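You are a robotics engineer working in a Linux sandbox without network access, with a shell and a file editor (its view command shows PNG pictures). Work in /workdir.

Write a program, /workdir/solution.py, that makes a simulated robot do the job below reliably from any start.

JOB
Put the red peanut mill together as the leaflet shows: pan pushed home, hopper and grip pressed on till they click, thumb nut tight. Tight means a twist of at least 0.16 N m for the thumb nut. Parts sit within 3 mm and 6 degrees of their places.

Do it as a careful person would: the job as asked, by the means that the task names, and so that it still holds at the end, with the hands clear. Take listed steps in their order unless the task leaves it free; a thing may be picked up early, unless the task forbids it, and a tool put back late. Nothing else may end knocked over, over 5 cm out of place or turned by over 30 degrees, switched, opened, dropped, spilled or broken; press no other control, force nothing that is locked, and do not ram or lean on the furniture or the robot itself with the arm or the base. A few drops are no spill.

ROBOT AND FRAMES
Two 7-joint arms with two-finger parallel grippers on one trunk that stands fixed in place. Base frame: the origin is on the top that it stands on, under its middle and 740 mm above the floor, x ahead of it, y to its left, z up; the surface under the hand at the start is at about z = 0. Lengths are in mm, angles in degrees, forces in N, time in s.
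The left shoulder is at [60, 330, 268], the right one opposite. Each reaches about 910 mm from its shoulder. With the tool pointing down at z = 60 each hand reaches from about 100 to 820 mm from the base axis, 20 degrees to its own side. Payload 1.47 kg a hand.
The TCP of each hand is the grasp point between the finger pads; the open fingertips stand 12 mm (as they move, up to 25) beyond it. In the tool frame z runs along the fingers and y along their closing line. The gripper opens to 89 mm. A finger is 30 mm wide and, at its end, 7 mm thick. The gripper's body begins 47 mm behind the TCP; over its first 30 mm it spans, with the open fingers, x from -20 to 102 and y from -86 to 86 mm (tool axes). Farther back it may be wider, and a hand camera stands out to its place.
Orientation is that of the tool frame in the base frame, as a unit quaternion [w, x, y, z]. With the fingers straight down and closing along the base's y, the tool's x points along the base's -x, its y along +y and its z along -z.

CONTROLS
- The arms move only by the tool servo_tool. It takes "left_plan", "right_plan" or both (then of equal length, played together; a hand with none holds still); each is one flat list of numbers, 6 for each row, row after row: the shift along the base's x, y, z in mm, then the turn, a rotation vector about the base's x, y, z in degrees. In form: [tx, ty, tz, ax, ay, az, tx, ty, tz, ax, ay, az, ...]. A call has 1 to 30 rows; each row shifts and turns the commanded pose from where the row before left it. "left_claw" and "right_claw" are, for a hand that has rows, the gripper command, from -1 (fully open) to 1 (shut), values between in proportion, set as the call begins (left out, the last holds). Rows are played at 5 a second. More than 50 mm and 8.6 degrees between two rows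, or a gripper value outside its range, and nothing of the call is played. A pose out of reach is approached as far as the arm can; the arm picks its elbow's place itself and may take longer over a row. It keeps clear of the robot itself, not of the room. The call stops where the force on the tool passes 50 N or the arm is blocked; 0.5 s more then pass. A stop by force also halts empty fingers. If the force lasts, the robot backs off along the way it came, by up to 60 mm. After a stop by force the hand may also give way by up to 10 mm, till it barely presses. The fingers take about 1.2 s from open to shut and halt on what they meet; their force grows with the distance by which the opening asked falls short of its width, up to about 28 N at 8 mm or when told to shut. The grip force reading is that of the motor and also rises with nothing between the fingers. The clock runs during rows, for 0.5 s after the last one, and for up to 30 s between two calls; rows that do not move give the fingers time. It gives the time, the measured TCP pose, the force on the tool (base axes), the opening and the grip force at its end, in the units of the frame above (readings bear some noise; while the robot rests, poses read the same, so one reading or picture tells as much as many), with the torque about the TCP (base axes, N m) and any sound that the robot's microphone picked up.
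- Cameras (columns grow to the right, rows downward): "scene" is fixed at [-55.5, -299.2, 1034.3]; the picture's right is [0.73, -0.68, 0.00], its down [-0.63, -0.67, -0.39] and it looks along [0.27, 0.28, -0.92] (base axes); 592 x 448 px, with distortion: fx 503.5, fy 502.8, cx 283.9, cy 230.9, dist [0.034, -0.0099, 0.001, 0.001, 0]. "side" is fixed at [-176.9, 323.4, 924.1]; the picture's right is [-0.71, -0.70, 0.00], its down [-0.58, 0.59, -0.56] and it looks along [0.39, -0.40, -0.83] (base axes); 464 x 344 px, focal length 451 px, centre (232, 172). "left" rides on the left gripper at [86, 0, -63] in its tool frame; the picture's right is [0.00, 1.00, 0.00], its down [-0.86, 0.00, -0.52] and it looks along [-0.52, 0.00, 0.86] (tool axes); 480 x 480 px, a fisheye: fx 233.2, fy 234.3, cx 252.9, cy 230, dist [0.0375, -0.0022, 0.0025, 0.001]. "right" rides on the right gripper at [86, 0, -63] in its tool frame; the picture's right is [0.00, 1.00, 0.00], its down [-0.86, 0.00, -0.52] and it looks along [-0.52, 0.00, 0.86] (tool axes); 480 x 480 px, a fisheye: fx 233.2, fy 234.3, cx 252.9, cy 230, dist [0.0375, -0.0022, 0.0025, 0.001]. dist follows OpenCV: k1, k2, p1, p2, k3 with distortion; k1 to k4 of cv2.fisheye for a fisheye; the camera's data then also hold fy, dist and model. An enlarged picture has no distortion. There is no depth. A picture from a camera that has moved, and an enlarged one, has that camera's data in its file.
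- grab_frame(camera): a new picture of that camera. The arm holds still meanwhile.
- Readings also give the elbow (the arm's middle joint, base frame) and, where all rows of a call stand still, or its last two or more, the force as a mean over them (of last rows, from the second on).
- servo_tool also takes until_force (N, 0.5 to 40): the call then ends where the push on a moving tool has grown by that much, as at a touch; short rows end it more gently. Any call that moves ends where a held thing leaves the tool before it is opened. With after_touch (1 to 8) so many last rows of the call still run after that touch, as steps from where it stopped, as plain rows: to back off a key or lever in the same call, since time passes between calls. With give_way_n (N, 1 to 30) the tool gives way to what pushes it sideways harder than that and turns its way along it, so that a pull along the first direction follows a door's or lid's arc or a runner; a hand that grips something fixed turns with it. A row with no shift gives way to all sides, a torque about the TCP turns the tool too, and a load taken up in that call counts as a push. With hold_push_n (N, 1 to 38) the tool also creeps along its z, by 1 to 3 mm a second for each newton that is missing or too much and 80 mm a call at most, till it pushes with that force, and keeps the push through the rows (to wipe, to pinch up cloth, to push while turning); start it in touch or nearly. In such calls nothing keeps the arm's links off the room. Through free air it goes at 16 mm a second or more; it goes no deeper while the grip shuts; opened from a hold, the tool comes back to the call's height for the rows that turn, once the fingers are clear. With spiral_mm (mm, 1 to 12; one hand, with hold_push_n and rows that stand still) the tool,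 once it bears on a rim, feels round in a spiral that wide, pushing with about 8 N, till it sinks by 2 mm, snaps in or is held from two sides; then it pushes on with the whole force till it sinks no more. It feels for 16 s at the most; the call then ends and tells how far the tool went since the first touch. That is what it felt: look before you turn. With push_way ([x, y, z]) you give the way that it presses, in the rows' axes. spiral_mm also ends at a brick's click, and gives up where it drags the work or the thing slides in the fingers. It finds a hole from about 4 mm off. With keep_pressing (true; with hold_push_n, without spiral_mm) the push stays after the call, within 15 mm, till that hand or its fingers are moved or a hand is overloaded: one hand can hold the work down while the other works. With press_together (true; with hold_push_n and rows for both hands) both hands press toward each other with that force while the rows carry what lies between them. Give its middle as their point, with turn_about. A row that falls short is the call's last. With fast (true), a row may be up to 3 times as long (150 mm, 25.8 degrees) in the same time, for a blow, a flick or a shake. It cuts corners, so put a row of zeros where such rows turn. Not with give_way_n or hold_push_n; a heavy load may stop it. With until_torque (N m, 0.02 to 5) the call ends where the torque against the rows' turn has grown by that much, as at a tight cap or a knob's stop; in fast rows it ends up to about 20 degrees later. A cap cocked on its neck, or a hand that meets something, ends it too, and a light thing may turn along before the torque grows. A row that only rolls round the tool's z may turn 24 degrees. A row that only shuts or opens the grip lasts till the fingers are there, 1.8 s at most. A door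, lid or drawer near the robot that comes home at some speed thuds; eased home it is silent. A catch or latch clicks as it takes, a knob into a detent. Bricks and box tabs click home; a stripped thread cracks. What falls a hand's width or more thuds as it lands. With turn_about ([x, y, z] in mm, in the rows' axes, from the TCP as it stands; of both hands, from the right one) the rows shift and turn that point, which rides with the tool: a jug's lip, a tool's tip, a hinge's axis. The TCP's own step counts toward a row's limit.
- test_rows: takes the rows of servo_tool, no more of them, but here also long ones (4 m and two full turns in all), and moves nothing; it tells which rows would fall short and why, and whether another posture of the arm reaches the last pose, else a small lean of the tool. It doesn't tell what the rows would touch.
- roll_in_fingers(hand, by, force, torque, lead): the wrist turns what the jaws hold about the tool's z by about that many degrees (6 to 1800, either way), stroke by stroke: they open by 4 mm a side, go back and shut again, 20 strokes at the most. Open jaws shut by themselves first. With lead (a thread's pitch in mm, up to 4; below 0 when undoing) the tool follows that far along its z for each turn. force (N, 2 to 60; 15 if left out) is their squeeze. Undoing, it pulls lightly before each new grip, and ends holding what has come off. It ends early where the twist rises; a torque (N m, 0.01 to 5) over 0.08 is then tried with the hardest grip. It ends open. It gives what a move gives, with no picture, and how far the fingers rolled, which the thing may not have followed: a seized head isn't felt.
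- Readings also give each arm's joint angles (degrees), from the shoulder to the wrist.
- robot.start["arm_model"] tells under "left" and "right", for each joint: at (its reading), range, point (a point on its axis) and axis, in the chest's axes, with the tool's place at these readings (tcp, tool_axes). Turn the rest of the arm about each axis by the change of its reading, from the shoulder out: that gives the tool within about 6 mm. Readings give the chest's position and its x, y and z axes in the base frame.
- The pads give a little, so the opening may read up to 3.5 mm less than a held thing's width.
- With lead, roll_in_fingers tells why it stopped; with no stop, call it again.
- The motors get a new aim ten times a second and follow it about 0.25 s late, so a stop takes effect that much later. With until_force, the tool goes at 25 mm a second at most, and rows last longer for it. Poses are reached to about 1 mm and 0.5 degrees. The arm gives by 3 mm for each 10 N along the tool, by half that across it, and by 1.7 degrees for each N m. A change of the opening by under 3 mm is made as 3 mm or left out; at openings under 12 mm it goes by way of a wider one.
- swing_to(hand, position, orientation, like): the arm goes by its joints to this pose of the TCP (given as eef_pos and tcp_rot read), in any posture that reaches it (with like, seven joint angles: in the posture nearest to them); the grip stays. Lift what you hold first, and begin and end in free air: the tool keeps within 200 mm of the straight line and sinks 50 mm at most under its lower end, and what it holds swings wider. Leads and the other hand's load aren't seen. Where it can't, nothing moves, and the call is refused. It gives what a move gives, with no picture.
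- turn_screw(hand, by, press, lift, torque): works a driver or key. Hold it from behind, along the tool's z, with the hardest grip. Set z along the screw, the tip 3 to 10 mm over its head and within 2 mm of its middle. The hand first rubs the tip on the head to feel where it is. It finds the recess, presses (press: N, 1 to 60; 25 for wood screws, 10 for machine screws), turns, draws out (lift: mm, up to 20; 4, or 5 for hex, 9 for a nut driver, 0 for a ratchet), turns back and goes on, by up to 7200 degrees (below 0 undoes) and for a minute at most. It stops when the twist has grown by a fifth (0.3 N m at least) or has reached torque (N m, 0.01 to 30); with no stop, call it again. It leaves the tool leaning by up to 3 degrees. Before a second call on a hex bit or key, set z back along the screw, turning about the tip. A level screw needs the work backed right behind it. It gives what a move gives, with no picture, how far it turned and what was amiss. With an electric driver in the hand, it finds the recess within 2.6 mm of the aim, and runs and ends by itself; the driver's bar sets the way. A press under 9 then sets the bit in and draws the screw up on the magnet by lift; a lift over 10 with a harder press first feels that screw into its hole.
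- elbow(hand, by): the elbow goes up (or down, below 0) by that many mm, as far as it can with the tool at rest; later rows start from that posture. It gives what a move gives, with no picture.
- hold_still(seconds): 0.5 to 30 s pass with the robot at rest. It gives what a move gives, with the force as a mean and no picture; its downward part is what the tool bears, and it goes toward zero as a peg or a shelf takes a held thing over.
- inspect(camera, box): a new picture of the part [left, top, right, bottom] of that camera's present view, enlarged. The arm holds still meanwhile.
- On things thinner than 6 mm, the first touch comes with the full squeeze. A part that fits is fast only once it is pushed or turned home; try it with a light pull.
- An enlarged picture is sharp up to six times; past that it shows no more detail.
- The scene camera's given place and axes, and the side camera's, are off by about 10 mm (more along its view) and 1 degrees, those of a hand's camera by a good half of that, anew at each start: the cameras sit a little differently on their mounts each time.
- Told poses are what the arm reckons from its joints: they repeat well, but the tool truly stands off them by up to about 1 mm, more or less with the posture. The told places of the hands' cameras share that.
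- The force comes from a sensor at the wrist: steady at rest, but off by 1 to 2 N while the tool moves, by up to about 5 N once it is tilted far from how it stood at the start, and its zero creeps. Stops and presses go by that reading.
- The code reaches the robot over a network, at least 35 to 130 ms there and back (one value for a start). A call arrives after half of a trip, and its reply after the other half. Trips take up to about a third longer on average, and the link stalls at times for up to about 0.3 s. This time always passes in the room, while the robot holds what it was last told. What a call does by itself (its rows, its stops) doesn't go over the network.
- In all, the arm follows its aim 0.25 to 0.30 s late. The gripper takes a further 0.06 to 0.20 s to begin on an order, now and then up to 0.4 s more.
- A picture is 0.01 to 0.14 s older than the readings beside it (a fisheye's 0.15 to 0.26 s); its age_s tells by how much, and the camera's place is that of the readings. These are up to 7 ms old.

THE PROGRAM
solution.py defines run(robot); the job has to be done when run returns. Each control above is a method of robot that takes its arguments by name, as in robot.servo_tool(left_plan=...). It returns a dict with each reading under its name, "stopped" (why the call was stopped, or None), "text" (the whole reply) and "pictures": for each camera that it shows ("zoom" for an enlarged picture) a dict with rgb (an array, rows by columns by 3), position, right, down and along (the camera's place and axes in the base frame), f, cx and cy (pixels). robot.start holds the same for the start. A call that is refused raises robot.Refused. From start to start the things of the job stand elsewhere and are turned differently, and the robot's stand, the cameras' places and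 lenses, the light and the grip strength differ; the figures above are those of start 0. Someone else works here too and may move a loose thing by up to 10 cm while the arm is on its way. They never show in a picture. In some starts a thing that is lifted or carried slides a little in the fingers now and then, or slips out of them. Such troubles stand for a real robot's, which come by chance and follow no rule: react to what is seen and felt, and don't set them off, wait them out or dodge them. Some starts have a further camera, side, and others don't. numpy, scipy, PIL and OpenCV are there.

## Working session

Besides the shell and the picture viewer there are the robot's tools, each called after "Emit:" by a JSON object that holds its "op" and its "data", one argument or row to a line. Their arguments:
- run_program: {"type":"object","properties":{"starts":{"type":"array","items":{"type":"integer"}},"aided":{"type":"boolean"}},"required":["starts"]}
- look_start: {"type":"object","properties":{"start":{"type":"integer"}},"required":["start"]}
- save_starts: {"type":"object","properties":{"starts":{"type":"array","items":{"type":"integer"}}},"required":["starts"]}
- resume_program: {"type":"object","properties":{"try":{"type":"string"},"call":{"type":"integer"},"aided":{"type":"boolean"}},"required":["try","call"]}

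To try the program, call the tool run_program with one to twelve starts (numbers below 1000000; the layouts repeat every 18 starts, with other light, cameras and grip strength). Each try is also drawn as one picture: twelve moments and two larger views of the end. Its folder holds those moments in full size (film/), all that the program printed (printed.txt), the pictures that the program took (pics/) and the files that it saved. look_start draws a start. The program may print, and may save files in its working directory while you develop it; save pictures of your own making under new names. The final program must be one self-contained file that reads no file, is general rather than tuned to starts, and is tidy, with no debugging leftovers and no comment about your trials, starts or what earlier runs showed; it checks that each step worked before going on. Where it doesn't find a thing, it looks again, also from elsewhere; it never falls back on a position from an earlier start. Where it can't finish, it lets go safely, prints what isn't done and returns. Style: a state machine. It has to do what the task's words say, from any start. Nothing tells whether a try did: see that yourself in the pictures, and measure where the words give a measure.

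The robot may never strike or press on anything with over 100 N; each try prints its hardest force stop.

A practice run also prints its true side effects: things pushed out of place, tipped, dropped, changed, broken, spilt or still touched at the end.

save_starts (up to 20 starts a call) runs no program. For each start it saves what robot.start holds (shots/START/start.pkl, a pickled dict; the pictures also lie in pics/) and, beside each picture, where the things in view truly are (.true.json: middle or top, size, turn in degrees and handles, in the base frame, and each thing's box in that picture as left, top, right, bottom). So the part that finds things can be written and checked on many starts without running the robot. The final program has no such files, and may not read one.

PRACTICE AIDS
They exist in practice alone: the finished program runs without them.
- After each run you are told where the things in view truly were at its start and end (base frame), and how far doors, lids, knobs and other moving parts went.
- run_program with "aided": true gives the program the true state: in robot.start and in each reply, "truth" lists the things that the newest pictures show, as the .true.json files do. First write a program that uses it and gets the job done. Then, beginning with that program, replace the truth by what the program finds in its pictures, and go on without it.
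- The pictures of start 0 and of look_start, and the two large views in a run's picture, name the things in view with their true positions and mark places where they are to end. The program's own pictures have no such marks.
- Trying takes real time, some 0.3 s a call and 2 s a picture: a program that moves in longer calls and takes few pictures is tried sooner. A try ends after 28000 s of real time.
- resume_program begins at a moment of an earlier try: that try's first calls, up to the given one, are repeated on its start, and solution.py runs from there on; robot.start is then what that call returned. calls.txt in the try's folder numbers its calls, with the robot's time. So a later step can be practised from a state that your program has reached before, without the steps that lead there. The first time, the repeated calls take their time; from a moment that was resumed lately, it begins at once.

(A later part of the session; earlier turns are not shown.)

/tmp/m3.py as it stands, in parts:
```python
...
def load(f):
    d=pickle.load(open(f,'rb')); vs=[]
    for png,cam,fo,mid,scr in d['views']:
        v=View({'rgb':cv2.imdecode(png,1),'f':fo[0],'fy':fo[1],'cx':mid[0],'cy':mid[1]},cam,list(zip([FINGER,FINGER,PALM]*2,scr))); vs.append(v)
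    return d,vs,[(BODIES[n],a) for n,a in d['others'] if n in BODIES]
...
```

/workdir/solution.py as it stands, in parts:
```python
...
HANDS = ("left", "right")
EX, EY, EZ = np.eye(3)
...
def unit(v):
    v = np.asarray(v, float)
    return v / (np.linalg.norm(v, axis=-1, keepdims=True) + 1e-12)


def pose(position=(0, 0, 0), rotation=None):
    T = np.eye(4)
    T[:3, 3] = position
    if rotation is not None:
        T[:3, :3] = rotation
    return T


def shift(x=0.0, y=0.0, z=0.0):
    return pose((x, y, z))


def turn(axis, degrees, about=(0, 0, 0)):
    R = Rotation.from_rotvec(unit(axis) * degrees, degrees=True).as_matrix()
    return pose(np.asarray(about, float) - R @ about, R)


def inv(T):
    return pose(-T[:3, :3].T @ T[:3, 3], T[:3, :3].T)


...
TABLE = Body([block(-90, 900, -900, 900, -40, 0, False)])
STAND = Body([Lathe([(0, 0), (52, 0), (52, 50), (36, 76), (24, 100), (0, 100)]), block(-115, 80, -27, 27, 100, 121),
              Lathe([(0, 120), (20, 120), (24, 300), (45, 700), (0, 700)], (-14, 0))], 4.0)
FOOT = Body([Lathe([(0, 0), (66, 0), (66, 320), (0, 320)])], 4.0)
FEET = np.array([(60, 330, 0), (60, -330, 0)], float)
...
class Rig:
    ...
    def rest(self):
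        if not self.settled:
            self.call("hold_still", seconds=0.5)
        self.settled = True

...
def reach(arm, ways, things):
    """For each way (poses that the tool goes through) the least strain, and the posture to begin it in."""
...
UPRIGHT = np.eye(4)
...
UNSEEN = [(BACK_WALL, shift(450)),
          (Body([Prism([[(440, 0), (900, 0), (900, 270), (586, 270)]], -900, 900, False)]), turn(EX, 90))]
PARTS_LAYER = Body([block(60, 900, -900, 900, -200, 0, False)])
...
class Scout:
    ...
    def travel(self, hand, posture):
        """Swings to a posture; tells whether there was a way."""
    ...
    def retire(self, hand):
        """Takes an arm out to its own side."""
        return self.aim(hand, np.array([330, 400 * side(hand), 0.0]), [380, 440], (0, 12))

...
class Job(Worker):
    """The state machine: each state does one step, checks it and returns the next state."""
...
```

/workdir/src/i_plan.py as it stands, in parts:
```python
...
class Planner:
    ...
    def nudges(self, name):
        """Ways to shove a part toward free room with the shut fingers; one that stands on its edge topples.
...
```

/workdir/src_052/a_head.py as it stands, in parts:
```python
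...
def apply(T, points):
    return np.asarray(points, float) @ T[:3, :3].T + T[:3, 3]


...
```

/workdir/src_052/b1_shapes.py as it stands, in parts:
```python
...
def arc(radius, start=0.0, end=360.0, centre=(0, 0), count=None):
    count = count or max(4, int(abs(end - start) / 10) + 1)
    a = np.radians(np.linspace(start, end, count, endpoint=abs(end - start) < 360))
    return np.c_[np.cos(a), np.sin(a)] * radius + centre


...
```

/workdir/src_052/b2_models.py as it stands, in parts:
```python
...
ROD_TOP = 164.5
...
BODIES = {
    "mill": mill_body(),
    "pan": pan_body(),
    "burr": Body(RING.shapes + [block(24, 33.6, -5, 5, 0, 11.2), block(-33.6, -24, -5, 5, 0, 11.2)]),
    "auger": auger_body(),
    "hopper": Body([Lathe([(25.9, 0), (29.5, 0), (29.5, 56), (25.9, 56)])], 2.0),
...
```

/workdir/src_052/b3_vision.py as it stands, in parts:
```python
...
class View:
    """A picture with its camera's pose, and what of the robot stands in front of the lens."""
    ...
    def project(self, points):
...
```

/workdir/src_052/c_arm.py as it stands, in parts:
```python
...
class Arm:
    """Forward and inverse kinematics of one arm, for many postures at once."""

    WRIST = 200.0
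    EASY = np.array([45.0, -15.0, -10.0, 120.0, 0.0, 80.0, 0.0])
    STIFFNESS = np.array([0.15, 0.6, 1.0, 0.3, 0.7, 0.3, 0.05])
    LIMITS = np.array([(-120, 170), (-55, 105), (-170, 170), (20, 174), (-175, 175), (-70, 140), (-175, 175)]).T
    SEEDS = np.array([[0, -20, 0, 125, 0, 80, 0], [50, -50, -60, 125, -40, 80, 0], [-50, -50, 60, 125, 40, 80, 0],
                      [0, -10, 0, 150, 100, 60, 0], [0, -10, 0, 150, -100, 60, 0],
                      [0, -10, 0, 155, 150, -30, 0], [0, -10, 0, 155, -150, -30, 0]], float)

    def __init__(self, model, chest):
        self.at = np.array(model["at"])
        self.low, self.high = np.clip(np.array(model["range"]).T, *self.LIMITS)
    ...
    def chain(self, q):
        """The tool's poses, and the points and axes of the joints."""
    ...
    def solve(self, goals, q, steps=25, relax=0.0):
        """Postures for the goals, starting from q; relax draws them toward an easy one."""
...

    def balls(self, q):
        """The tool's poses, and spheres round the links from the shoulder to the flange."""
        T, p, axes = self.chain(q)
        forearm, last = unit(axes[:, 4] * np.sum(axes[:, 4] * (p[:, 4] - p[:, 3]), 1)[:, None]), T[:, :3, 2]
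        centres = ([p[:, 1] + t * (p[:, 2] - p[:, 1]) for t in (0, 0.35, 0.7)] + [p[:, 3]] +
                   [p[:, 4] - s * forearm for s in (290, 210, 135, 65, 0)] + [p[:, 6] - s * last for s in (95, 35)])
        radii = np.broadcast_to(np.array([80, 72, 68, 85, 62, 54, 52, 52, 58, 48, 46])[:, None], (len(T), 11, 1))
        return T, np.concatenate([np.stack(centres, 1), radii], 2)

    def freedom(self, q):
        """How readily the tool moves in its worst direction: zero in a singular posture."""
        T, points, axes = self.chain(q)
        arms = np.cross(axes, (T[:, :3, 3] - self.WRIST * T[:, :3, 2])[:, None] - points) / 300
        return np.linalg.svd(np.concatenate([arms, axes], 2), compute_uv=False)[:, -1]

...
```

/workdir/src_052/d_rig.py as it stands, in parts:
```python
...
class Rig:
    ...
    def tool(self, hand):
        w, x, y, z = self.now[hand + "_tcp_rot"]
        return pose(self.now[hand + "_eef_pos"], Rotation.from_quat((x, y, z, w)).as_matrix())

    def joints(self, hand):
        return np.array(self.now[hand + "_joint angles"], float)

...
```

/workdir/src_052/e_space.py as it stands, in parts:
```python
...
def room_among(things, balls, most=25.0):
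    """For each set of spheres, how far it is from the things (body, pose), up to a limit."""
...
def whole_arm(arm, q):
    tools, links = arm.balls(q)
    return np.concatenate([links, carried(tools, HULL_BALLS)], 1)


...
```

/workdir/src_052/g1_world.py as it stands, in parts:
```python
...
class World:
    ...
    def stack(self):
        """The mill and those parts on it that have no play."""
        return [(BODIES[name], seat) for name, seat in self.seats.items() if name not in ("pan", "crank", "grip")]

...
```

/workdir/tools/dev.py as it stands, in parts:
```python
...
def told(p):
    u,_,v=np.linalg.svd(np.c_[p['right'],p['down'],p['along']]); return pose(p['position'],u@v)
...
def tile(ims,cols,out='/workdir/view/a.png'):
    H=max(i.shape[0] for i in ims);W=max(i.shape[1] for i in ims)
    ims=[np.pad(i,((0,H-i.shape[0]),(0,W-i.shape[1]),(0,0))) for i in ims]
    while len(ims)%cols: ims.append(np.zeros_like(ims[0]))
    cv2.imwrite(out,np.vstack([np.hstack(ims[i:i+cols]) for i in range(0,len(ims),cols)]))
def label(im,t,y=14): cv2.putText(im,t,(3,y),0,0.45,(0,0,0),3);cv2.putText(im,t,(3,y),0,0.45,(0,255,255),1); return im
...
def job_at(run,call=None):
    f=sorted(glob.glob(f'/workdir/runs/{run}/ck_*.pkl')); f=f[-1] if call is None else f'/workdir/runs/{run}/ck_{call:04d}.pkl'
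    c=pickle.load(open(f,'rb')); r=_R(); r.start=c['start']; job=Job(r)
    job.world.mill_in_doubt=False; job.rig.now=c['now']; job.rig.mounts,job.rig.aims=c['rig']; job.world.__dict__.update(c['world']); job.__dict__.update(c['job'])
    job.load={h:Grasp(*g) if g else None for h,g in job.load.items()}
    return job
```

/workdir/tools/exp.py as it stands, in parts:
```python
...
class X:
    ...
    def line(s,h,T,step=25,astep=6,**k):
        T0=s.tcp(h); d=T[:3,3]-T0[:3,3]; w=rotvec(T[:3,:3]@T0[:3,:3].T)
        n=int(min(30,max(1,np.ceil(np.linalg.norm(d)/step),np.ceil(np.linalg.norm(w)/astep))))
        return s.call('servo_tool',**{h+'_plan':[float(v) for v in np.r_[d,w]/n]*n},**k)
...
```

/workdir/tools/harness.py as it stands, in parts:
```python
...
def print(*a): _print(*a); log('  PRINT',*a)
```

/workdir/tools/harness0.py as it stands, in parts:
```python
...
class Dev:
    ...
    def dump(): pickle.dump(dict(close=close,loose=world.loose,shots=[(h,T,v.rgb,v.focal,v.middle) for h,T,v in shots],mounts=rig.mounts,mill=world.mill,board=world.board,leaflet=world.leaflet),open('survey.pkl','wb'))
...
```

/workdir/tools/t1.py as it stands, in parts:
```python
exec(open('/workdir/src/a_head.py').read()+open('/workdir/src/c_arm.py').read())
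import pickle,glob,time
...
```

Emit:
{"op": "run_program", "data": {
  "starts": [9,6,3,13]
}}

```text
start 9: the program ran to its end; ended at 418 s after 280 calls; force stops 0; side effects: none; picture: runs/055_start9/film.png
truly, at the start (base frame, mm): peanut mill middle [338.0, 59.0, 90.0], turned -5.0 degrees; catch pan middle [155.0, 188.0, 24.0], turned 49.0 degrees; ring burr middle [214.0, 59.0, 20.0], turned -94.0 degrees; auger middle [285.0, -336.0, 15.0], turned 171.0 degrees; hopper cover middle [402.0, 339.0, 17.0], turned -155.0 degrees; crank middle [274.0, 215.0, 21.0], turned 110.0 degrees; hopper middle [359.0, 219.0, 36.0], turned -78.0 degrees; thumb nut middle [252.0, 431.0, 8.0], turned 37.0 degrees; crank grip middle [279.0, -150.0, 22.0], turned 156.0 degrees; mill leaflet middle [600.0, 64.0, 133.0], turned -91.0 degrees; mill board middle [310.0, 48.0, 12.0], turned -94.0 degrees
truly, at the end (base frame, mm): peanut mill middle [338.0, 59.0, 90.0], turned -5.0 degrees; catch pan middle [155.0, 188.0, 24.0], turned 49.0 degrees; ring burr middle [214.0, 59.0, 20.0], turned -94.0 degrees; auger middle [285.0, -336.0, 15.0], turned 171.0 degrees; hopper cover middle [402.0, 339.0, 17.0], turned -155.0 degrees; crank middle [274.0, 215.0, 21.0], turned 110.0 degrees; hopper middle [359.0, 219.0, 36.0], turned -78.0 degrees; thumb nut middle [252.0, 431.0, 8.0], turned 37.0 degrees; crank grip middle [203.0, -67.0, 27.0], turned -50.0 degrees; mill board middle [310.0, 48.0, 12.0], turned -94.0 degrees; mill leaflet middle [600.0, 64.0, 133.0], turned -91.0 degrees
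grip, pick: thrown
grip, pick: thrown

start 6: the program ran to its end; ended at 945 s after 541 calls; force stops 0; side effects: none; picture: runs/055_start6/film.png
truly, at the start (base frame, mm): peanut mill middle [296.0, -110.0, 90.0], turned -83.0 degrees; catch pan middle [383.0, 115.0, 26.0], turned -84.0 degrees; ring burr middle [150.0, -204.0, 16.0], turned -44.0 degrees; auger middle [436.0, -381.0, 54.0], turned -121.0 degrees; hopper cover middle [375.0, 282.0, 9.0], turned 7.0 degrees; crank middle [339.0, -268.0, 28.0], turned -56.0 degrees; hopper middle [213.0, 20.0, 36.0], turned 173.0 degrees; thumb nut middle [171.0, 102.0, 16.0], turned -33.0 degrees; crank grip middle [200.0, -308.0, 22.0], turned -113.0 degrees; mill leaflet middle [613.0, -51.0, 133.0], turned -91.0 degrees; mill board middle [311.0, -95.0, 12.0], turned -89.0 degrees
truly, at the end (base frame, mm): peanut mill middle [299.0, -112.0, 90.0], turned -81.0 degrees; catch pan middle [383.0, 116.0, 26.0], turned -84.0 degrees; ring burr middle [150.0, -204.0, 16.0], turned -44.0 degrees; auger middle [436.0, -381.0, 54.0], turned -121.0 degrees; hopper cover middle [375.0, 282.0, 9.0], turned 7.0 degrees; crank middle [339.0, -268.0, 28.0], turned -56.0 degrees; hopper middle [213.0, 20.0, 36.0], turned 173.0 degrees; thumb nut middle [171.0, 102.0, 16.0], turned -33.0 degrees; crank grip middle [130.0, -291.0, 14.0], turned 18.0 degrees
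grip, pick: thrown
grip, nudge: the left hand met something on its way to the grip
grip, nudge: the left hand met something on its way to the grip
grip, nudge: the left hand met something on its way to the grip
grip, nudge: no way was found
grip, nudge: no way was found
grip, nudge: no way was found
grip, nudge: no way was found
grip, nudge: no way was found
grip, nudge: no way was found
Not done: grip

start 3: the program ran to its end; ended at 398 s after 253 calls; force stops 0; side effects: none; picture: runs/055_start3/film.png
truly, at the start (base frame, mm): peanut mill middle [351.0, 74.0, 90.0], turned 78.0 degrees; catch pan middle [160.0, 228.0, 18.0], turned 65.0 degrees; ring burr middle [311.0, -279.0, 20.0], turned 62.0 degrees; auger middle [383.0, -307.0, 54.0], turned 171.0 degrees; hopper cover middle [419.0, 215.0, 17.0], turned -170.0 degrees; crank middle [437.0, -129.0, 21.0], turned 65.0 degrees; hopper middle [307.0, 254.0, 36.0], turned 0.0 degrees; thumb nut middle [384.0, 364.0, 8.0], turned -1.0 degrees; crank grip middle [122.0, -156.0, 14.0], turned -179.0 degrees; mill leaflet middle [603.0, 41.0, 133.0], turned -88.0 degrees; mill board middle [337.0, -3.0, 12.0], turned -90.0 degrees
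truly, at the end (base frame, mm): peanut mill middle [351.0, 74.0, 90.0], turned 78.0 degrees; catch pan middle [160.0, 228.0, 18.0], turned 65.0 degrees; ring burr middle [311.0, -279.0, 20.0], turned 62.0 degrees; auger middle [383.0, -307.0, 54.0], turned 171.0 degrees; hopper cover middle [419.0, 215.0, 17.0], turned -170.0 degrees; crank middle [437.0, -129.0, 21.0], turned 65.0 degrees; hopper middle [307.0, 254.0, 36.0], turned 0.0 degrees; thumb nut middle [384.0, 364.0, 8.0], turned -1.0 degrees; crank grip middle [279.0, -64.0, 22.0], turned 101.0 degrees; mill board middle [337.0, -3.0, 12.0], turned -90.0 degrees; mill leaflet middle [603.0, 41.0, 133.0], turned -88.0 degrees
grip, pick: thrown
grip, pick: thrown

start 13: the program ran to its end; ended at 421 s after 270 calls; force stops 0; side effects: none; picture: runs/055_start13/film.png
truly, at the start (base frame, mm): peanut mill middle [279.0, 30.0, 90.0], turned -94.0 degrees; catch pan middle [264.0, 158.0, 26.0], turned 117.0 degrees; ring burr middle [448.0, -114.0, 20.0], turned 178.0 degrees; auger middle [377.0, -130.0, 54.0], turned -97.0 degrees; hopper cover middle [424.0, 173.0, 17.0], turned 172.0 degrees; crank middle [268.0, -248.0, 21.0], turned -25.0 degrees; hopper middle [362.0, 328.0, 36.0], turned -70.0 degrees; thumb nut middle [262.0, 338.0, 16.0], turned -4.0 degrees; crank grip middle [441.0, -248.0, 22.0], turned 25.0 degrees; mill leaflet middle [608.0, -2.0, 133.0], turned -91.0 degrees; mill board middle [329.0, 27.0, 12.0], turned -94.0 degrees
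truly, at the end (base frame, mm): peanut mill middle [279.0, 30.0, 90.0], turned -94.0 degrees; catch pan middle [264.0, 158.0, 26.0], turned 117.0 degrees; ring burr middle [448.0, -114.0, 20.0], turned 178.0 degrees; auger middle [377.0, -130.0, 54.0], turned -97.0 degrees; hopper cover middle [424.0, 173.0, 17.0], turned 172.0 degrees; crank middle [268.0, -248.0, 21.0], turned -25.0 degrees; hopper middle [362.0, 328.0, 36.0], turned -70.0 degrees; thumb nut middle [262.0, 338.0, 16.0], turned -4.0 degrees; crank grip middle [434.0, 60.0, 27.0], turned 47.0 degrees; mill leaflet middle [608.0, -2.0, 133.0], turned -91.0 degrees; mill board middle [329.0, 27.0, 12.0], turned -94.0 degrees
grip, pick: thrown
grip, pick: thrown
```

```bash
cd /workdir && grep -n "THROWN\|examine.*grip" runs/055_start{9,3,13}/log.txt | cut -c1-150; sed -n 12,90p runs/055_start6/log.txt | cut -c1-230
```

```text
runs/055_start9/log.txt:11:   examine 106 grip [0.69, 0.68] w0.59 n360 [ 278.4 -149.7   22.2] tilt 84 yaw -50 
runs/055_start9/log.txt:19:  ## THROWN foot [ 122.9 -310.     0. ]
runs/055_start9/log.txt:24:   examine 145 grip [0.59, 0.65] w0.53 n426 [ 173.5 -292.3   13.9] tilt 82 yaw 107 
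runs/055_start9/log.txt:34:  ## THROWN foot [112.1 370.5   0. ]
runs/055_start9/log.txt:39:   examine 210 grip [0.55, 0.58] w0.48 n397 [196.  439.7  14.6] tilt 84 yaw -39 
runs/055_start9/log.txt:51:   examine 280 grip [0.61, 0.64] w0.60 n415 [203.4 -67.1  27.7] tilt 0 yaw 0 
runs/055_start3/log.txt:12:   examine 112 grip [0.57, 0.55] w0.48 n398 [ 122.  -155.8   14.7] tilt 83 yaw 48 
runs/055_start3/log.txt:20:  ## THROWN foot [ 120.8 -355.7    0. ]
runs/055_start3/log.txt:25:   examine 158 grip [0.54, 0.55] w0.46 n359 [ 203.9 -393.8   14.8] tilt 82 yaw -160 
runs/055_start3/log.txt:33:  ## THROWN foot [  99.8 -277.4    0. ]
runs/055_start3/log.txt:38:   examine 201 grip [0.47, 0.63] w0.50 n405 [ 140.6 -219.5   14.8] tilt 82 yaw 93 
runs/055_start3/log.txt:50:   examine 253 grip [0.65, 0.58] w0.52 n372 [279.1 -64.2  22.2] tilt 84 yaw 156 
runs/055_start13/log.txt:11:   examine 107 grip [0.67, 0.72] w0.64 n439 [ 441.5 -247.4   22.2] tilt 82 yaw 167 
runs/055_start13/log.txt:19:  ## THROWN foot [107.1 283.7   0. ]
runs/055_start13/log.txt:24:   examine 167 grip [0.63, 0.47] w0.49 n393 [172.6 220.2  14.4] tilt 83 yaw 58 
runs/055_start13/log.txt:32:  ## THROWN foot [  92.9 -272.8    0. ]
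runs/055_start13/log.txt:37:   examine 215 grip [0.62, 0.6] w0.58 n410 [ 126.5 -209.    14.6] tilt 84 yaw -39 
runs/055_start13/log.txt:49:   examine 270 grip [0.53, 0.56] w0.52 n415 [432.9  59.5  27.9] tilt 0 yaw 0 
   examine 103 nut [0.79, 0.78] w0.72 n341 [172.8 102.3  16.8] tilt 0 yaw -0 
   examine 109 grip [0.64, 0.66] w0.59 n397 [ 200.1 -307.5   22.7] tilt 84 yaw 31 
109 grip pick (sim 174, real 199)
   begin right cost 4.2 w29 yaw 15 lean 45 at [-18.4  -4.9  36.2] q [35, -22, -4, 150, -16, 89, 146]
   confirm 115 grip [0.7] w0.59 n160 [-0.3  0.4 -0. ] [0.1 0.2 0.1] 
   confirm 118 grip [0.72] w0.63 n147 [ 0.  -0.   0.2] [-0.1 -0.2  0.1] 
   > 120 r  p [208.7, -295.0, 43.3] F [0.1, 0.5, 0.4] w 28.3
   begin right cost 1.5 None q [2, -12, -17, 149, 20, 90, -120]
   > 144 r  p [241.4, -285.7, 156.1] F [0.1, 0.4, -0.3] w 0.0
  ## THROWN foot [ 122.4 -308.5    0. ]
  PRINT grip, pick: thrown
!! TROUBLE
144 grip recover (sim 233, real 264)
145 grip seek (sim 234, real 266)
   examine 157 grip [0.64, 0.64] w0.53 n371 [ 135.5 -307.3   15.3] tilt 83 yaw -64 
157 grip pick (sim 249, real 285)
   > 161 test_rows ["and would fall short: row 1, 2 (row 1: the arm would meet the robot's body; short by 21.0 mm and 0.0 degrees; "]
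   > 166 test_rows ["and would fall short: row 1, 2 (row 1: the arm would meet the robot's body; short by 14.0 mm and 0.0 degrees; "]
166 grip nudge (sim 267, real 302)
   > 167 r  p [333.2, -410.4, 363.5] F [0.1, 0.6, -0.1] w 0.0
   begin right cost 15.1 to [ 166.7 -174.3   20.5] tilt 119 q [16, 5, -19, 136, 0, 101, 170]
   confirm 174 grip [0.58] w0.46 n181 [ 1.  -0.1 -0.2] [-0.   0.1  1.3] 
   > 176 r ['stopped in row 8 (right hand): touch'] p [168.7, -305.8, 30.1] F [0.5, 0.4, 0.1] w 0.0
   examine 184 grip [0.66, 0.61] w0.53 n378 [ 131.2 -297.    14.3] tilt 83 yaw -125 
184 grip pick (sim 305, real 348)
   > 188 test_rows ["and would fall short: row 1, 2 (row 1: the arm would meet the robot's body; short by 17.0 mm and 0.0 degrees; "]
   > 193 test_rows ["and would fall short: row 1, 2 (row 1: the arm would meet the robot's body; short by 19.0 mm and 0.0 degrees; "]
193 grip nudge (sim 324, real 364)
   > 194 l  p [221.8, -262.2, 164.0] F [0.0, 0.4, 0.3] w 0.0
   begin left cost 14.5 to [ 151.  -177.4   20.1] tilt 120 q [50, 62, 15, 50, 44, 90, -114]
   confirm 199 grip [0.58] w0.47 n165 [-0.3  0.2  0. ] [ 0.  -0.1  0.1] 
   > 200 l ['the left forearm leant on something, up to 11 N', "and out of reach, approached as far as the arm can: row 27 (row 27: the arm would meet the robot's body"] p [175.6, -319.5, 43.2] F [0.3, 0.3, -0.1] w 0.0
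  PRINT grip, nudge: the left hand met something on its way to the grip
!! TROUBLE
200 grip recover (sim 343, real 384)
   > 201 l ['the left forearm leant on something, up to 12 N'] p [238.0, -312.7, 163.1] F [0.7, 0.0, 0.3] w 0.0
201 grip seek (sim 349, real 389)
   examine 215 grip [0.67, 0.65] w0.59 n370 [ 131.1 -296.9   14.5] tilt 83 yaw -67 
215 grip pick (sim 369, real 410)
   > 220 test_rows ["and would fall short: row 1, 2 (row 1: the arm would meet the robot's body; short by 20.0 mm and 0.0 degrees; "]
   > 225 test_rows ["and would fall short: row 1, 2 (row 1: the arm would meet the robot's body; short by 15.0 mm and 0.0 degrees; "]
225 grip nudge (sim 389, real 431)
   > 226 l  p [222.2, -263.1, 161.5] F [0.3, 0.2, 0.0] w 0.0
   begin left cost 14.5 to [ 150.9 -177.5   20.2] tilt 120 q [50, 62, 15, 50, 44, 90, -114]
   confirm 230 grip [0.57] w0.45 n175 [-0.6  0.7  0. ] [-0.   0.1  0.4] 
   > 231 l ['the left forearm leant on something, up to 6 N', "and out of reach, approached as far as the arm can: row 27 (row 27: the arm would meet the robot's body"] p [174.3, -319.4, 41.9] F [0.4, 0.0, -0.1] w 0.0
  PRINT grip, nudge: the left hand met something on its way to the grip
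!! TROUBLE
231 grip recover (sim 404, real 448)
   > 232 l ['the left forearm leant on something, up to 9 N'] p [236.9, -312.6, 164.8] F [0.0, -0.2, 0.0] w 0.0
232 grip seek (sim 410, real 454)
   examine 246 grip [0.22, 0.41] w0.24 n332 [ 157.8 -204.5   31.5] tilt 32 yaw 2 
   examine 252 grip [0.02, 0.11] w0.05 n337 [ 347.9 -155.6   37.8] tilt 11 yaw -0 
   examine 258 grip [0.66, 0.65] w0.58 n372 [ 131.  -296.4   14.1] tilt 83 yaw -86 
258 grip pick (sim 444, real 499)
   > 263 test_rows ["and would fall short: row 1, 2 (row 1: the arm would meet the robot's body; short by 20.0 mm and 0.0 degrees; "]
   > 268 test_rows ["and would fall short: row 1, 2 (row 1: the arm would meet the robot's body; short by 17.0 mm and 0.0 degrees; "]
268 grip nudge (sim 467, real 522)
   > 269 l  p [222.1, -262.2, 161.5] F [0.4, 0.2, 0.1] w 0.0
   begin left cost 14.4 to [ 150.4 -177.5   19.9] tilt 120 q [50, 62, 15, 51, 44, 90, -115]
   confirm 273 grip [0.57] w0.45 n161 [0.3 0.1 0.1] [-0.  -0.   0.4] 
   > 274 l ['the left forearm leant on something, up to 9 N', "and out of reach, approached as far as the arm can: row 27 (row 27: the arm would meet the robot's body"] p [175.3, -318.8, 43.0] F [0.3, 0.1, 0.4] w 0.0
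  PRINT grip, nudge: the left hand met something on its way to the grip
!! TROUBLE
274 grip recover (sim 481, real 542)
   > 275 l ['the left forearm leant on something, up to 10 N'] p [237.6, -311.6, 162.6] F [0.5, 0.3, 0.1] w 0.0
275 grip seek (sim 488, real 549)
   examine 290 grip [0.2, 0.3] w0.19 n311 [ 145.6 -199.6   26.7] tilt 78 yaw 91 
   examine 296 grip [0.66, 0.62] w0.54 n362 [ 131.4 -296.7   14.6] tilt 83 yaw -60 
296 grip pick (sim 516, real 595)
   > 302 test_rows ["and would fall short: row 1, 2 (row 1: the arm would meet the robot's body; short by 20.0 mm and 0.0 degrees; "]
   > 307 test_rows ["and would fall short: row 1, 2 (row 1: the arm would meet the robot's body; short by 15.0 mm and 0.0 degrees; "]
307 grip nudge (sim 539, real 620)
   > 308 l  p [222.7, -262.5, 162.4] F [0.2, 0.3, 0.0] w 0.0
   begin left cost 14.3 to [ 150.8 -177.2   20.2] tilt 120 q [50, 62, 15, 50, 44, 90, -114]
   confirm 312 grip [0.58] w0.46 n168 [-0.6  0.1  0. ] [ 0.  -0.1  0.4] 
   > 314 l ['the left forearm leant on something, up to 16 N'] p [160.3, -280.5, 32.2] F [2.2, -0.1, 0.8] w 0.0
   > 315 l ['the left forearm leant on something, up to 34 N'] p [169.8, -317.9, 28.2] F [0.2, 0.0, -0.2] w 0.0
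   examine 325 grip [0.17, 0.3] w0.19 n396 [ 126.2 -274.7   33.7] tilt 16 yaw 1 
```

View /workdir/runs/055_start6/film.png

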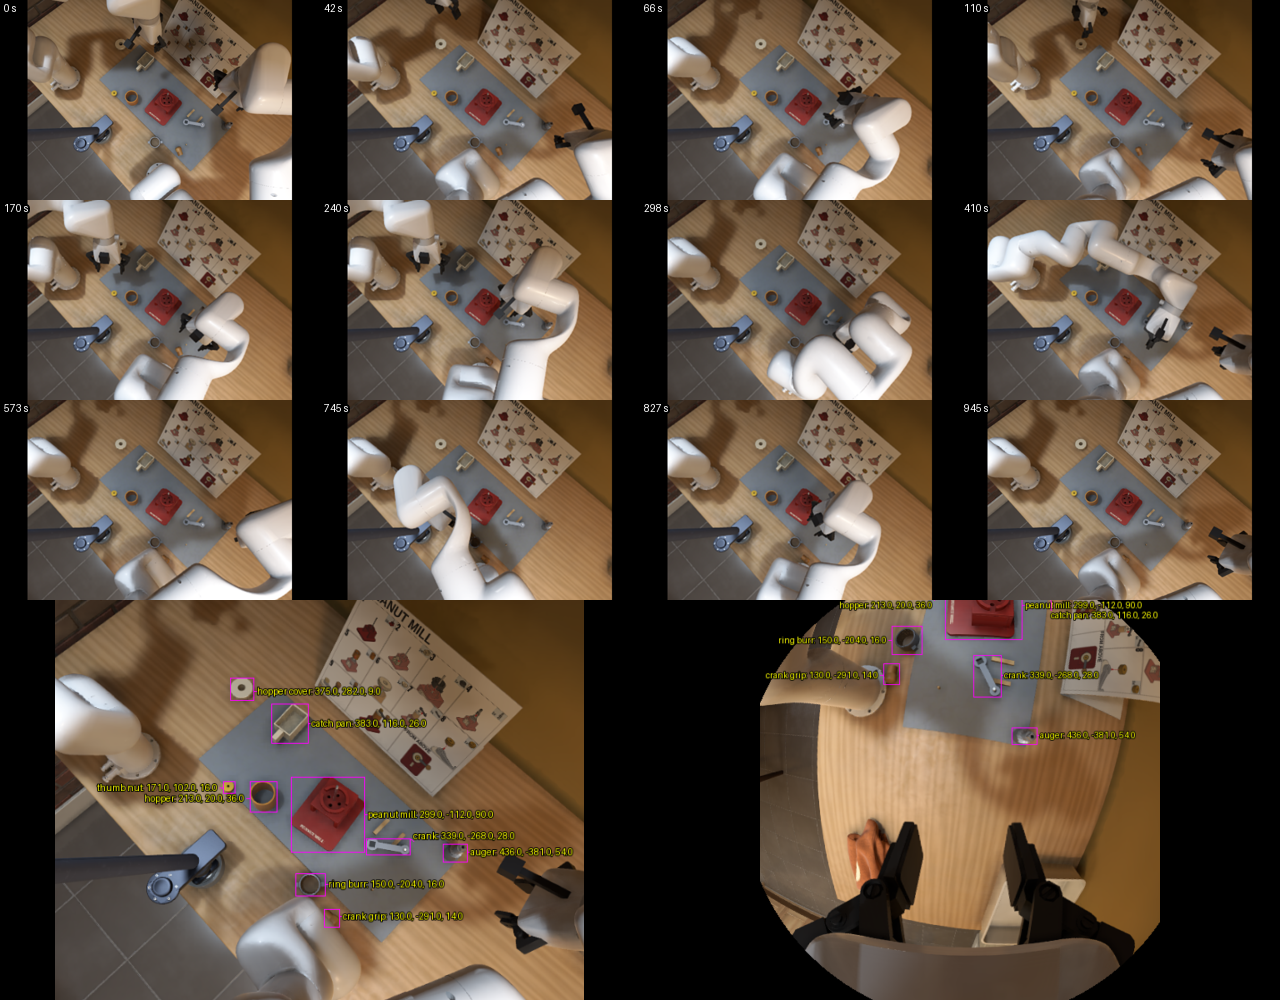

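```bash
cd /workdir && grep -h "leant" runs/0*/log.txt | sed 's/.*\[\(.the [a-z]* [a-z ]* leant\).*/\1/' | sort | uniq -c; grep -l "leant" runs/0*/log.txt; cat > /tmp/f1.py <<'E'
exec(open('/workdir/tools/dev.py').read())
j=job_at('055_start6',193); o=j.planner.nudges('grip')[0]; arm=j.rig.arms['left']; w=j.world
things=w.things('grip'); mill=[(BODIES['mill'],w.mill)]
q=o.posture
for T in o.way:
    q=arm.solve(T[None],q,12)[0][0]; b=whole_arm(arm,q)
    print(o.hand,T[:3,3],q.round(),[round(float(room_among(mill,b[:,i:i+1],99)[0])) for i in range(3,11)])
for c in (200,231,274):
    k=job_at('055_start6',c); q=k.rig.joints('left'); b=whole_arm(arm,q)
    print(c,k.rig.tool('left')[:3,3],q,[round(float(room_among(mill,b[:,i:i+1],99)[0])) for i in range(3,11)]); 
    print('   predicted',arm.solve(k.rig.tool('left')[None],o.posture,12)[0][0].round(1))
print(b[0,3:11].round(),apply(w.mill,(0,0,ROD_TOP)))
T,p,ax=arm.chain(q); print(p[0].round(),ax[0])
E
python3 /tmp/f1.py; ls runs/055_start6/film
```

```text
      8 'the left forearm leant
runs/055_start6/log.txt
left [ 234.15 -313.08  156.14] [  50.   62.   15.   50.   44.   90. -114.] [99, 99, 99, 99, 99, 99, 99, 99]
left [ 168.61 -317.93   28.14] [  55.   67.   15.   63.   46.   75. -125.] [99, 99, 99, 47, 22, 43, 98, 93]
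left [ 157.99 -278.33   28.14] [  52.   58.   16.   79.   48.   70. -130.] [99, 99, 99, 68, 18, 9, 63, 56]
200 [ 175.6 -319.5   43.2] [  52.2   66.1   19.    62.4   42.2   74.3 -122.6] [99, 99, 99, 56, 30, 46, 99, 99]
   predicted [  54.3   65.4   15.1   62.2   45.6   75.7 -123.7]
231 [ 174.3 -319.4   41.9] [  54.    66.1   15.9   61.7   45.    75.9 -123.1] [99, 99, 99, 55, 30, 47, 99, 99]
   predicted [  54.4   66.    15.2   61.6   45.6   76.2 -123.2]
274 [ 175.3 -318.8   43. ] [  53.8   65.3   15.9   62.8   45.3   75.2 -123.8] [99, 99, 99, 58, 32, 46, 99, 99]
   predicted [  54.1   65.2   15.3   62.9   45.9   75.4 -124.1]
[[ 218.   90.  345.   85.]
 [ 268.   16.  374.   62.]
 [ 289.  -45.  327.   54.]
 [ 308. -103.  283.   52.]
 [ 327. -157.  242.   52.]
 [ 343. -207.  204.   58.]
 [ 379. -263.  166.   48.]
 [ 329. -277.  136.   46.]] [ 316.48 -107.65  172.5 ]
[[  60.  330.  268.]
 [  60.  330.  268.]
 [ 217.  115.  390.]
 [ 218.   90.  345.]
 [ 343. -207.  204.]
 [ 343. -207.  204.]
 [ 300. -285.  119.]] [[ 0.    0.   -1.  ]
 [ 0.81  0.59  0.  ]
 [-0.54  0.73 -0.42]
 [ 0.84  0.48 -0.25]
 [-0.26  0.77  0.59]
 [ 0.26  0.64 -0.72]
 [ 0.83  0.23  0.5 ]]
00_0s.png
01_42s.png
02_66s.png
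03_110s.png
04_170s.png
05_240s.png
06_298s.png
07_410s.png
08_573s.png
09_745s.png
10_827s.png
11_945s.png
```

View /workdir/runs/055_start6/film/07_410s.png

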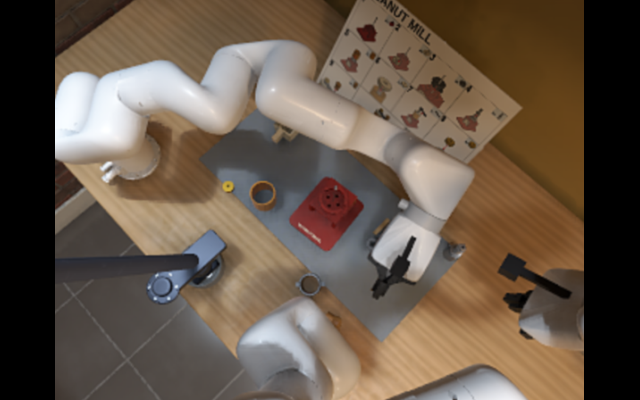

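```bash
cd /workdir && cat > /tmp/probe2.py <<'E'

import pickle
def run(robot):
    job=Job(robot); rig=job.rig; out=[]
    job.world.hazards=lambda loaded=False:[(TABLE,UPRIGHT),(STAND,UPRIGHT),*((FOOT,pose(f)) for f in FEET),*UNSEEN,(PARTS_LAYER,shift(z=200))]
    job.retire('right'); job.retire('left')
    def go(h,q):
        ok=job.travel(h,np.array(q,float)); print(h,q,ok,rig.joints(h)); return ok
    arm=rig.arms['right']
    for target in ([(250,60,430)],[(330,100,350)]):
        pass
    # the right camera looks toward the left arm
    for eye,at in (((330,-330,420),(280,250,420)),):
        d=unit(np.array(at,float)-eye); best=[]
        for roll in range(0,360,30):
            x=unit(np.cross(d,EZ)); C=pose(eye,np.c_[x,np.cross(d,x),d])@turn(EZ,roll); best.append(C@inv(rig.mounts['right']))
        c,q=reach(arm,np.array(best)[:,None],[]); print(c.round(1)); go('right',q[c.argmin()])
    for q in ([0,-10,0,110,0,80,0],[0,-10,0,110,90,80,0],[0,-10,0,110,-90,80,0],[0,-10,0,110,170,30,0],[0,0,60,110,0,80,0],[0,0,-50,110,0,80,0],[30,0,-60,110,60,80,0],[50,-10,0,120,0,80,0],[-30,-10,0,120,0,80,0]):
        if go('left',q):
            rig.rest(); d={'q':{h:rig.joints(h) for h in HANDS},'tools':{h:rig.tool(h) for h in HANDS}}
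            for cam in ('right','scene','side'):
                try: d[cam]=robot.grab_frame(camera=cam)['pictures'][cam]
                except Exception as e: print(cam,e)
            out.append(d)
    pickle.dump((out,{k:v for k,v in robot.start.items() if k!='pictures'}),open('arm.pkl','wb'))
E
cat src/*.py /tmp/probe2.py > solution.py
```

```text
(no output)
```

Emit:
{"op": "run_program", "data": {
  "starts": [0]
}}

```text
start 0: the program ran to its end; ended at 64 s after 55 calls; force stops 0; side effects: none; picture: runs/056_start0/film.png
truly, at the start (base frame, mm): peanut mill middle [244.0, -20.0, 90.0], turned -91.0 degrees; catch pan middle [140.0, 167.0, 23.0], turned -60.0 degrees; ring burr middle [91.0, -144.0, 12.0], turned -47.0 degrees; auger middle [250.0, -306.0, 54.0], turned 122.0 degrees; hopper cover middle [378.0, 222.0, 17.0], turned 101.0 degrees; crank middle [363.0, -169.0, 29.0], turned -107.0 degrees; hopper middle [229.0, 263.0, 36.0], turned -175.0 degrees; thumb nut middle [380.0, 114.0, 16.0], turned 69.0 degrees; crank grip middle [356.0, -417.0, 14.0], turned -99.0 degrees; mill leaflet middle [558.0, -130.0, 133.0], turned -89.0 degrees; mill board middle [294.0, -21.0, 12.0], turned -91.0 degrees
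truly, at the end (base frame, mm): peanut mill middle [244.0, -20.0, 90.0], turned -91.0 degrees; catch pan middle [140.0, 167.0, 23.0], turned -60.0 degrees; ring burr middle [91.0, -144.0, 12.0], turned -47.0 degrees; auger middle [250.0, -306.0, 54.0], turned 122.0 degrees; hopper cover middle [378.0, 222.0, 17.0], turned 101.0 degrees; crank middle [363.0, -169.0, 29.0], turned -107.0 degrees; hopper middle [229.0, 263.0, 36.0], turned -175.0 degrees; thumb nut middle [380.0, 114.0, 16.0], turned 69.0 degrees; crank grip middle [356.0, -417.0, 14.0], turned -99.0 degrees; mill leaflet middle [558.0, -130.0, 133.0], turned -89.0 degrees
[2.9 4.2 inf inf inf inf 0.9 0.7 1.8 3.2 inf inf]
right [ 21.88251391 -21.08230418 -33.8617151  114.85088464  45.41082744
 113.4766162  102.6524212 ] True [ 19.8 -20.4 -32.4 114.6  45.9 114.2 102.2]
left [0, -10, 0, 110, 0, 80, 0] True [ -3.5 -10.2   3.2 110.3   0.6  79.7  -0.5]
left [0, -10, 0, 110, 90, 80, 0] True [  1.1 -10.   -0.9 109.7  89.6  79.8   0.3]
left [0, -10, 0, 110, -90, 80, 0] True [-2.00e+00 -1.01e+01  1.90e+00  1.10e+02 -8.96e+01  7.97e+01 -1.00e-01]
left [0, -10, 0, 110, 170, 30, 0] True [ 8.000e-01 -1.000e+01 -8.000e-01  1.100e+02  1.696e+02  3.010e+01
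  1.000e-01]
left [0, 0, 60, 110, 0, 80, 0] True [ 8.000e+00  2.000e-01  5.190e+01  1.098e+02  1.000e-01  8.000e+01
 -1.000e-01]
left [0, 0, -50, 110, 0, 80, 0] True [-4.260e+01 -1.000e-01 -7.300e+00  1.101e+02  0.000e+00  8.000e+01
  0.000e+00]
left [30, 0, -60, 110, 60, 80, 0] False [-31.1   0.    1.3 109.9  59.7  80.    0. ]
left [50, -10, 0, 120, 0, 80, 0] True [ 47.1 -10.1   2.8 120.1   0.2  80.1  -0.5]
left [-30, -10, 0, 120, 0, 80, 0] True [-2.95e+01 -1.00e+01 -6.00e-01  1.20e+02  0.00e+00  8.00e+01  1.00e-01]
```

```bash
cd /workdir && cat > /tmp/ov.py <<'E'
exec(open('/workdir/tools/dev.py').read())
out,st=pickle.load(open('runs/056_start0/arm.pkl','rb'))
chest = pose(st["chest position"], np.array(st["chest axes"]).T); arms={h:Arm(st['arm_model'][h],chest) for h in HANDS}
def ims(cam,idx,size,crop=None):
    res=[]
    for i in idx:
        d=out[i]; p=d[cam]; v=View(p,told(p)); s=size/v.rgb.shape[1]
        im=cv2.resize(v.rgb[:,:,::-1].copy(),None,fx=s,fy=s,interpolation=cv2.INTER_CUBIC)
        for b in arms['left'].balls(d['q']['left'])[1][0]:
            n=unit(b[:3]-v.eye); a=unit(np.cross(n,EZ)); c=np.cross(n,a); ring=arc(b[3],count=40)
            uv=(v.project(b[:3]+ring[:,:1]*a+ring[:,1:]*c)+.5)*s-.5; cv2.polylines(im,[np.round(uv).astype(np.int32)],True,(0,200,0),1,cv2.LINE_AA)
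        T,P,A=arms['left'].chain(d['q']['left'])
        for k,pt,col in ((3,3,(255,0,0)),(5,4,(0,0,255)),(1,1,(255,0,255))):
            uv=(v.project(np.array([P[0,pt],P[0,pt]+100*A[0,k]]))+.5)*s-.5; cv2.line(im,*map(tuple,np.round(uv).astype(int).tolist()),col,2)
        res.append(label(im,f"{i} {cam} {d['q']['left'].round()}"))
    return res
if __name__=='__main__':
    cam=sys.argv[1]; idx=eval(sys.argv[2]); tile(ims(cam,idx,int(sys.argv[3])),int(sys.argv[4]))
E
python3 /tmp/ov.py right "[0,1,2,3]" 760 2
```

```text
(no output)
```

View /workdir/view/a.png

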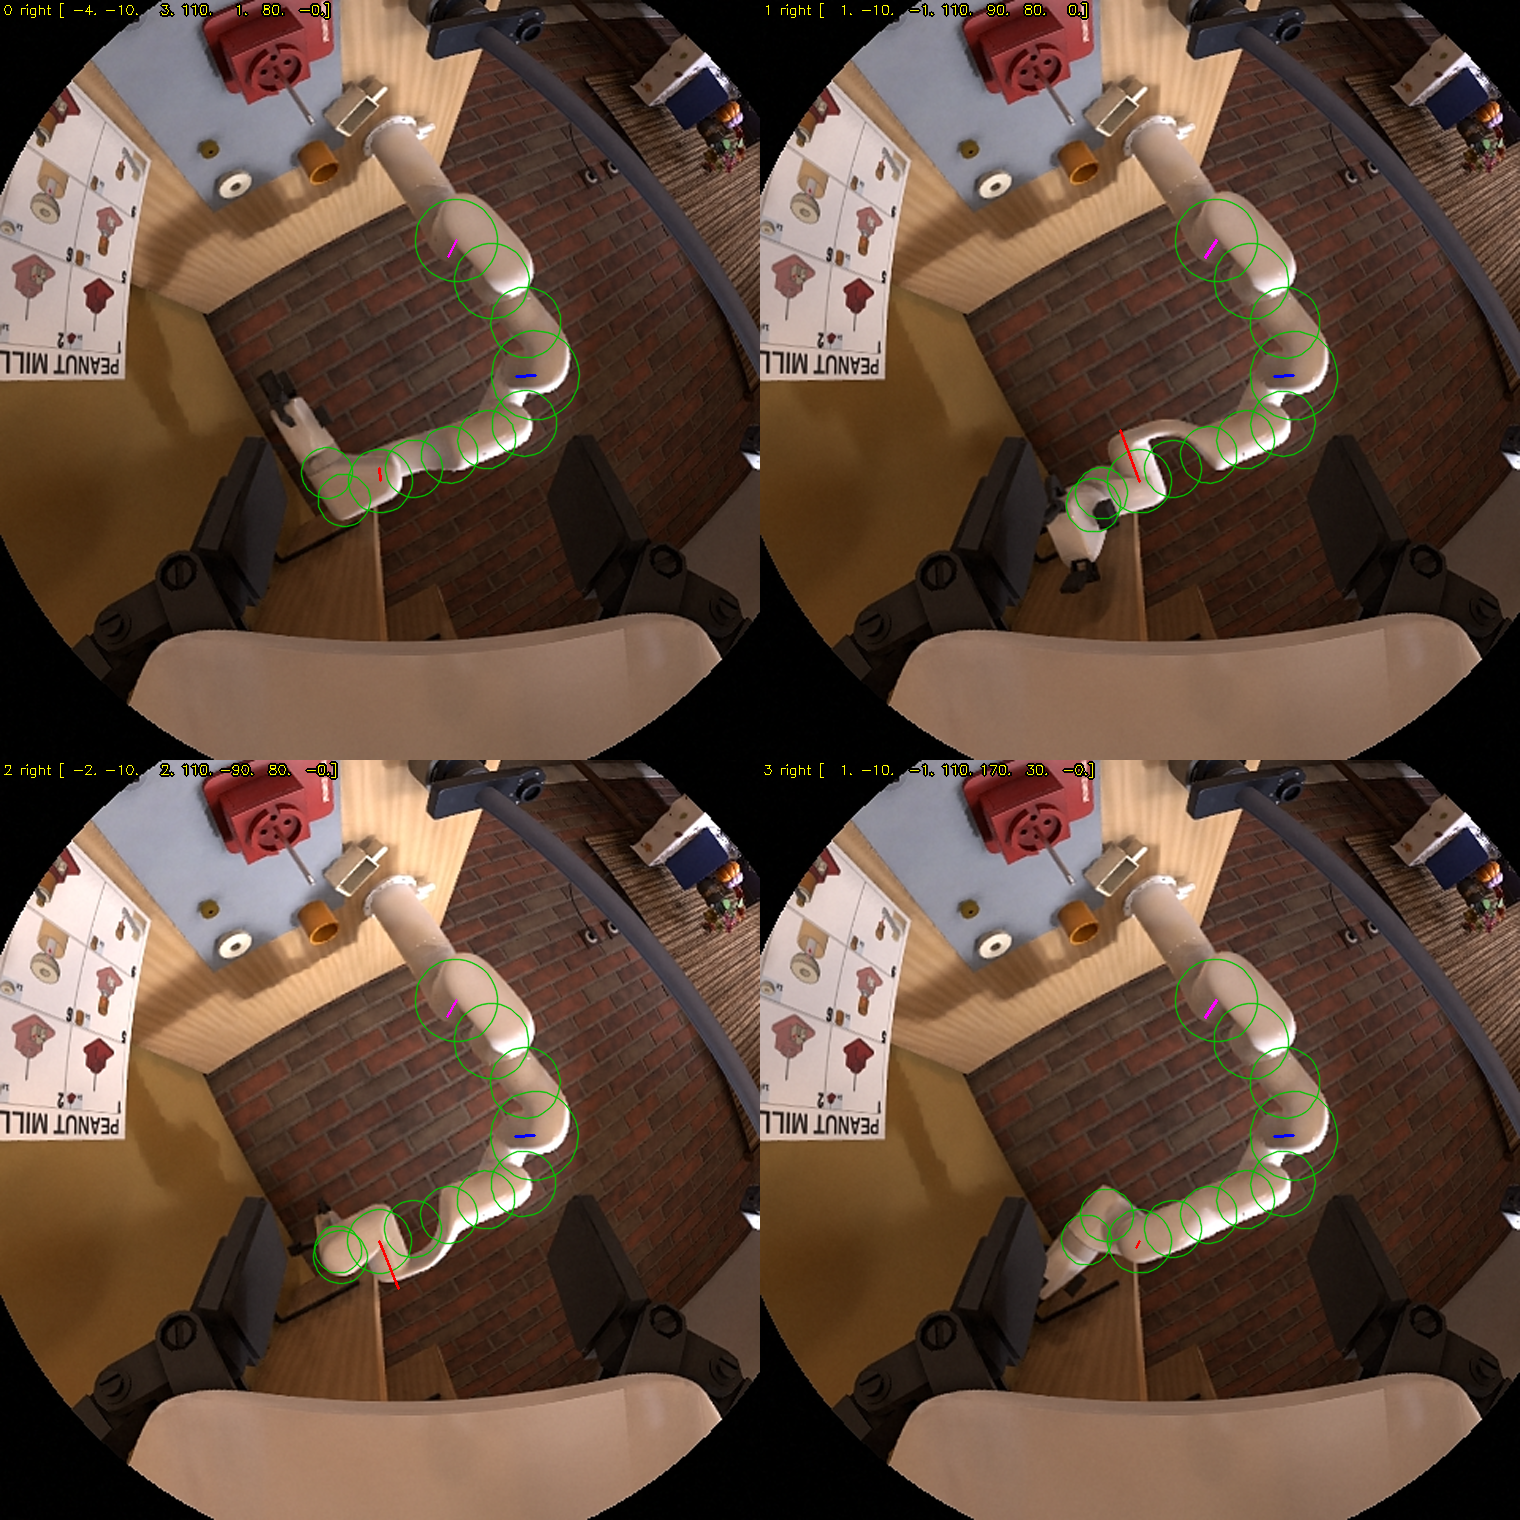

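```bash
cd /workdir && grep -n "3:11\|\[:, 8:\]\|\[:, :3\])\|\[7:\|:1\] \* (1, -1" src/*.py && python3 - <<'E'
p='/workdir/src/c_arm.py'; s=open(p).read()
a=s.index('    def balls(self, q):'); b=s.index('    def freedom(')
new='''    def balls(self, q):
        """The tool's poses, and spheres round the links from the shoulder to the flange.

        Before the wrist the forearm bows out along the sixth joint's axis.
        """
        T, p, axes = self.chain(q)
        forearm, last = unit(axes[:, 4] * np.sum(axes[:, 4] * (p[:, 4] - p[:, 3]), 1)[:, None]), T[:, :3, 2]
        spheres = [(p[:, 1] + share * (p[:, 2] - p[:, 1]), radius) for share, radius in ((0, 80), (0.35, 72), (0.7, 68))]
        spheres += [(p[:, 3], 85)]
        spheres += [(p[:, 4] - back * forearm + out * axes[:, 5], radius) for back, out, radius in self.FOREARM]
        spheres += [(p[:, 6] - back * last, radius) for back, radius in ((95, 48), (35, 46))]
        return T, np.stack([np.c_[centres, np.full(len(T), radius)] for centres, radius in spheres], 1)

'''
s=s[:a]+new+s[b:]
s=s.replace('''    WRIST = 200.0
''','''    WRIST = 200.0
    FOREARM = ((290, 0, 62), (210, 0, 54), (140, 15, 54), (100, 55, 46), (50, 66, 44), (0, 60, 48), (0, 0, 58))
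''')
open(p,'w').write(s)
E
python3 /tmp/ov.py scene "[0,1,2,3,7,8]" 700 2 && cp view/a.png view/b.png && python3 /tmp/ov.py right "[1,2]" 760 2
```

```text
src/b1_shapes.py:143:        return apply(at, self.creases[:, :3])[:, 2].min()
src/b3_vision.py:70:        points, ways = apply(at, rows[:, :3]), rows[:, 3:] @ at[:3, :3].T
src/b3_vision.py:199:        rows = rows[body.hides(apply(back, rows[:, :3]), apply(back, view.eye), 1.5)]
src/e_space.py:39:    return balls[body.distance(balls[:, :3]) < 2]
src/e_space.py:80:    return np.min([room_among(things, balls[:, 3:11]), room_between(balls[:, 8:], balls[:, :3]) + 12,
src/e_space.py:81:                   room_between(balls[:, 8:], balls[:, :1] * (1, -1, 1, 1)) - 10], 0)
src/e_space.py:119:        layer = room_among([self.layer], hand), room_among([self.layer], whole[:, 3:11]) + 8
src/f_find.py:85:            score = self.match(np.c_[apply(T, rows[:, :3]), rows[:, 3:] @ T[:3, :3].T])
src/g1_world.py:74:        depth = apply(inv(self.leaflet) @ place, BODIES[name].creases[:, :3])[:, 0].max()
src/g2_locate.py:70:    core = core[body.distance(core[:, :3]) < 0.5]
src/h_scout.py:83:        if np.linalg.norm((self.arm_balls(other(hand))[7:, :2] - point[:2]), axis=1).min() < 280:Traceback (most recent call last):
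  File "/tmp/ov.py", line 18, in <module>
    cam=sys.argv[1]; idx=eval(sys.argv[2]); tile(ims(cam,idx,int(sys.argv[3])),int(sys.argv[4]))
                                                 ~~~^^^^^^^^^^^^^^^^^^^^^^^^^^
  File "/tmp/ov.py", line 7, in ims
    d=out[i]; p=d[cam]; v=View(p,told(p)); s=size/v.rgb.shape[1]
      ~~~^^^
IndexError: list index out of range
```

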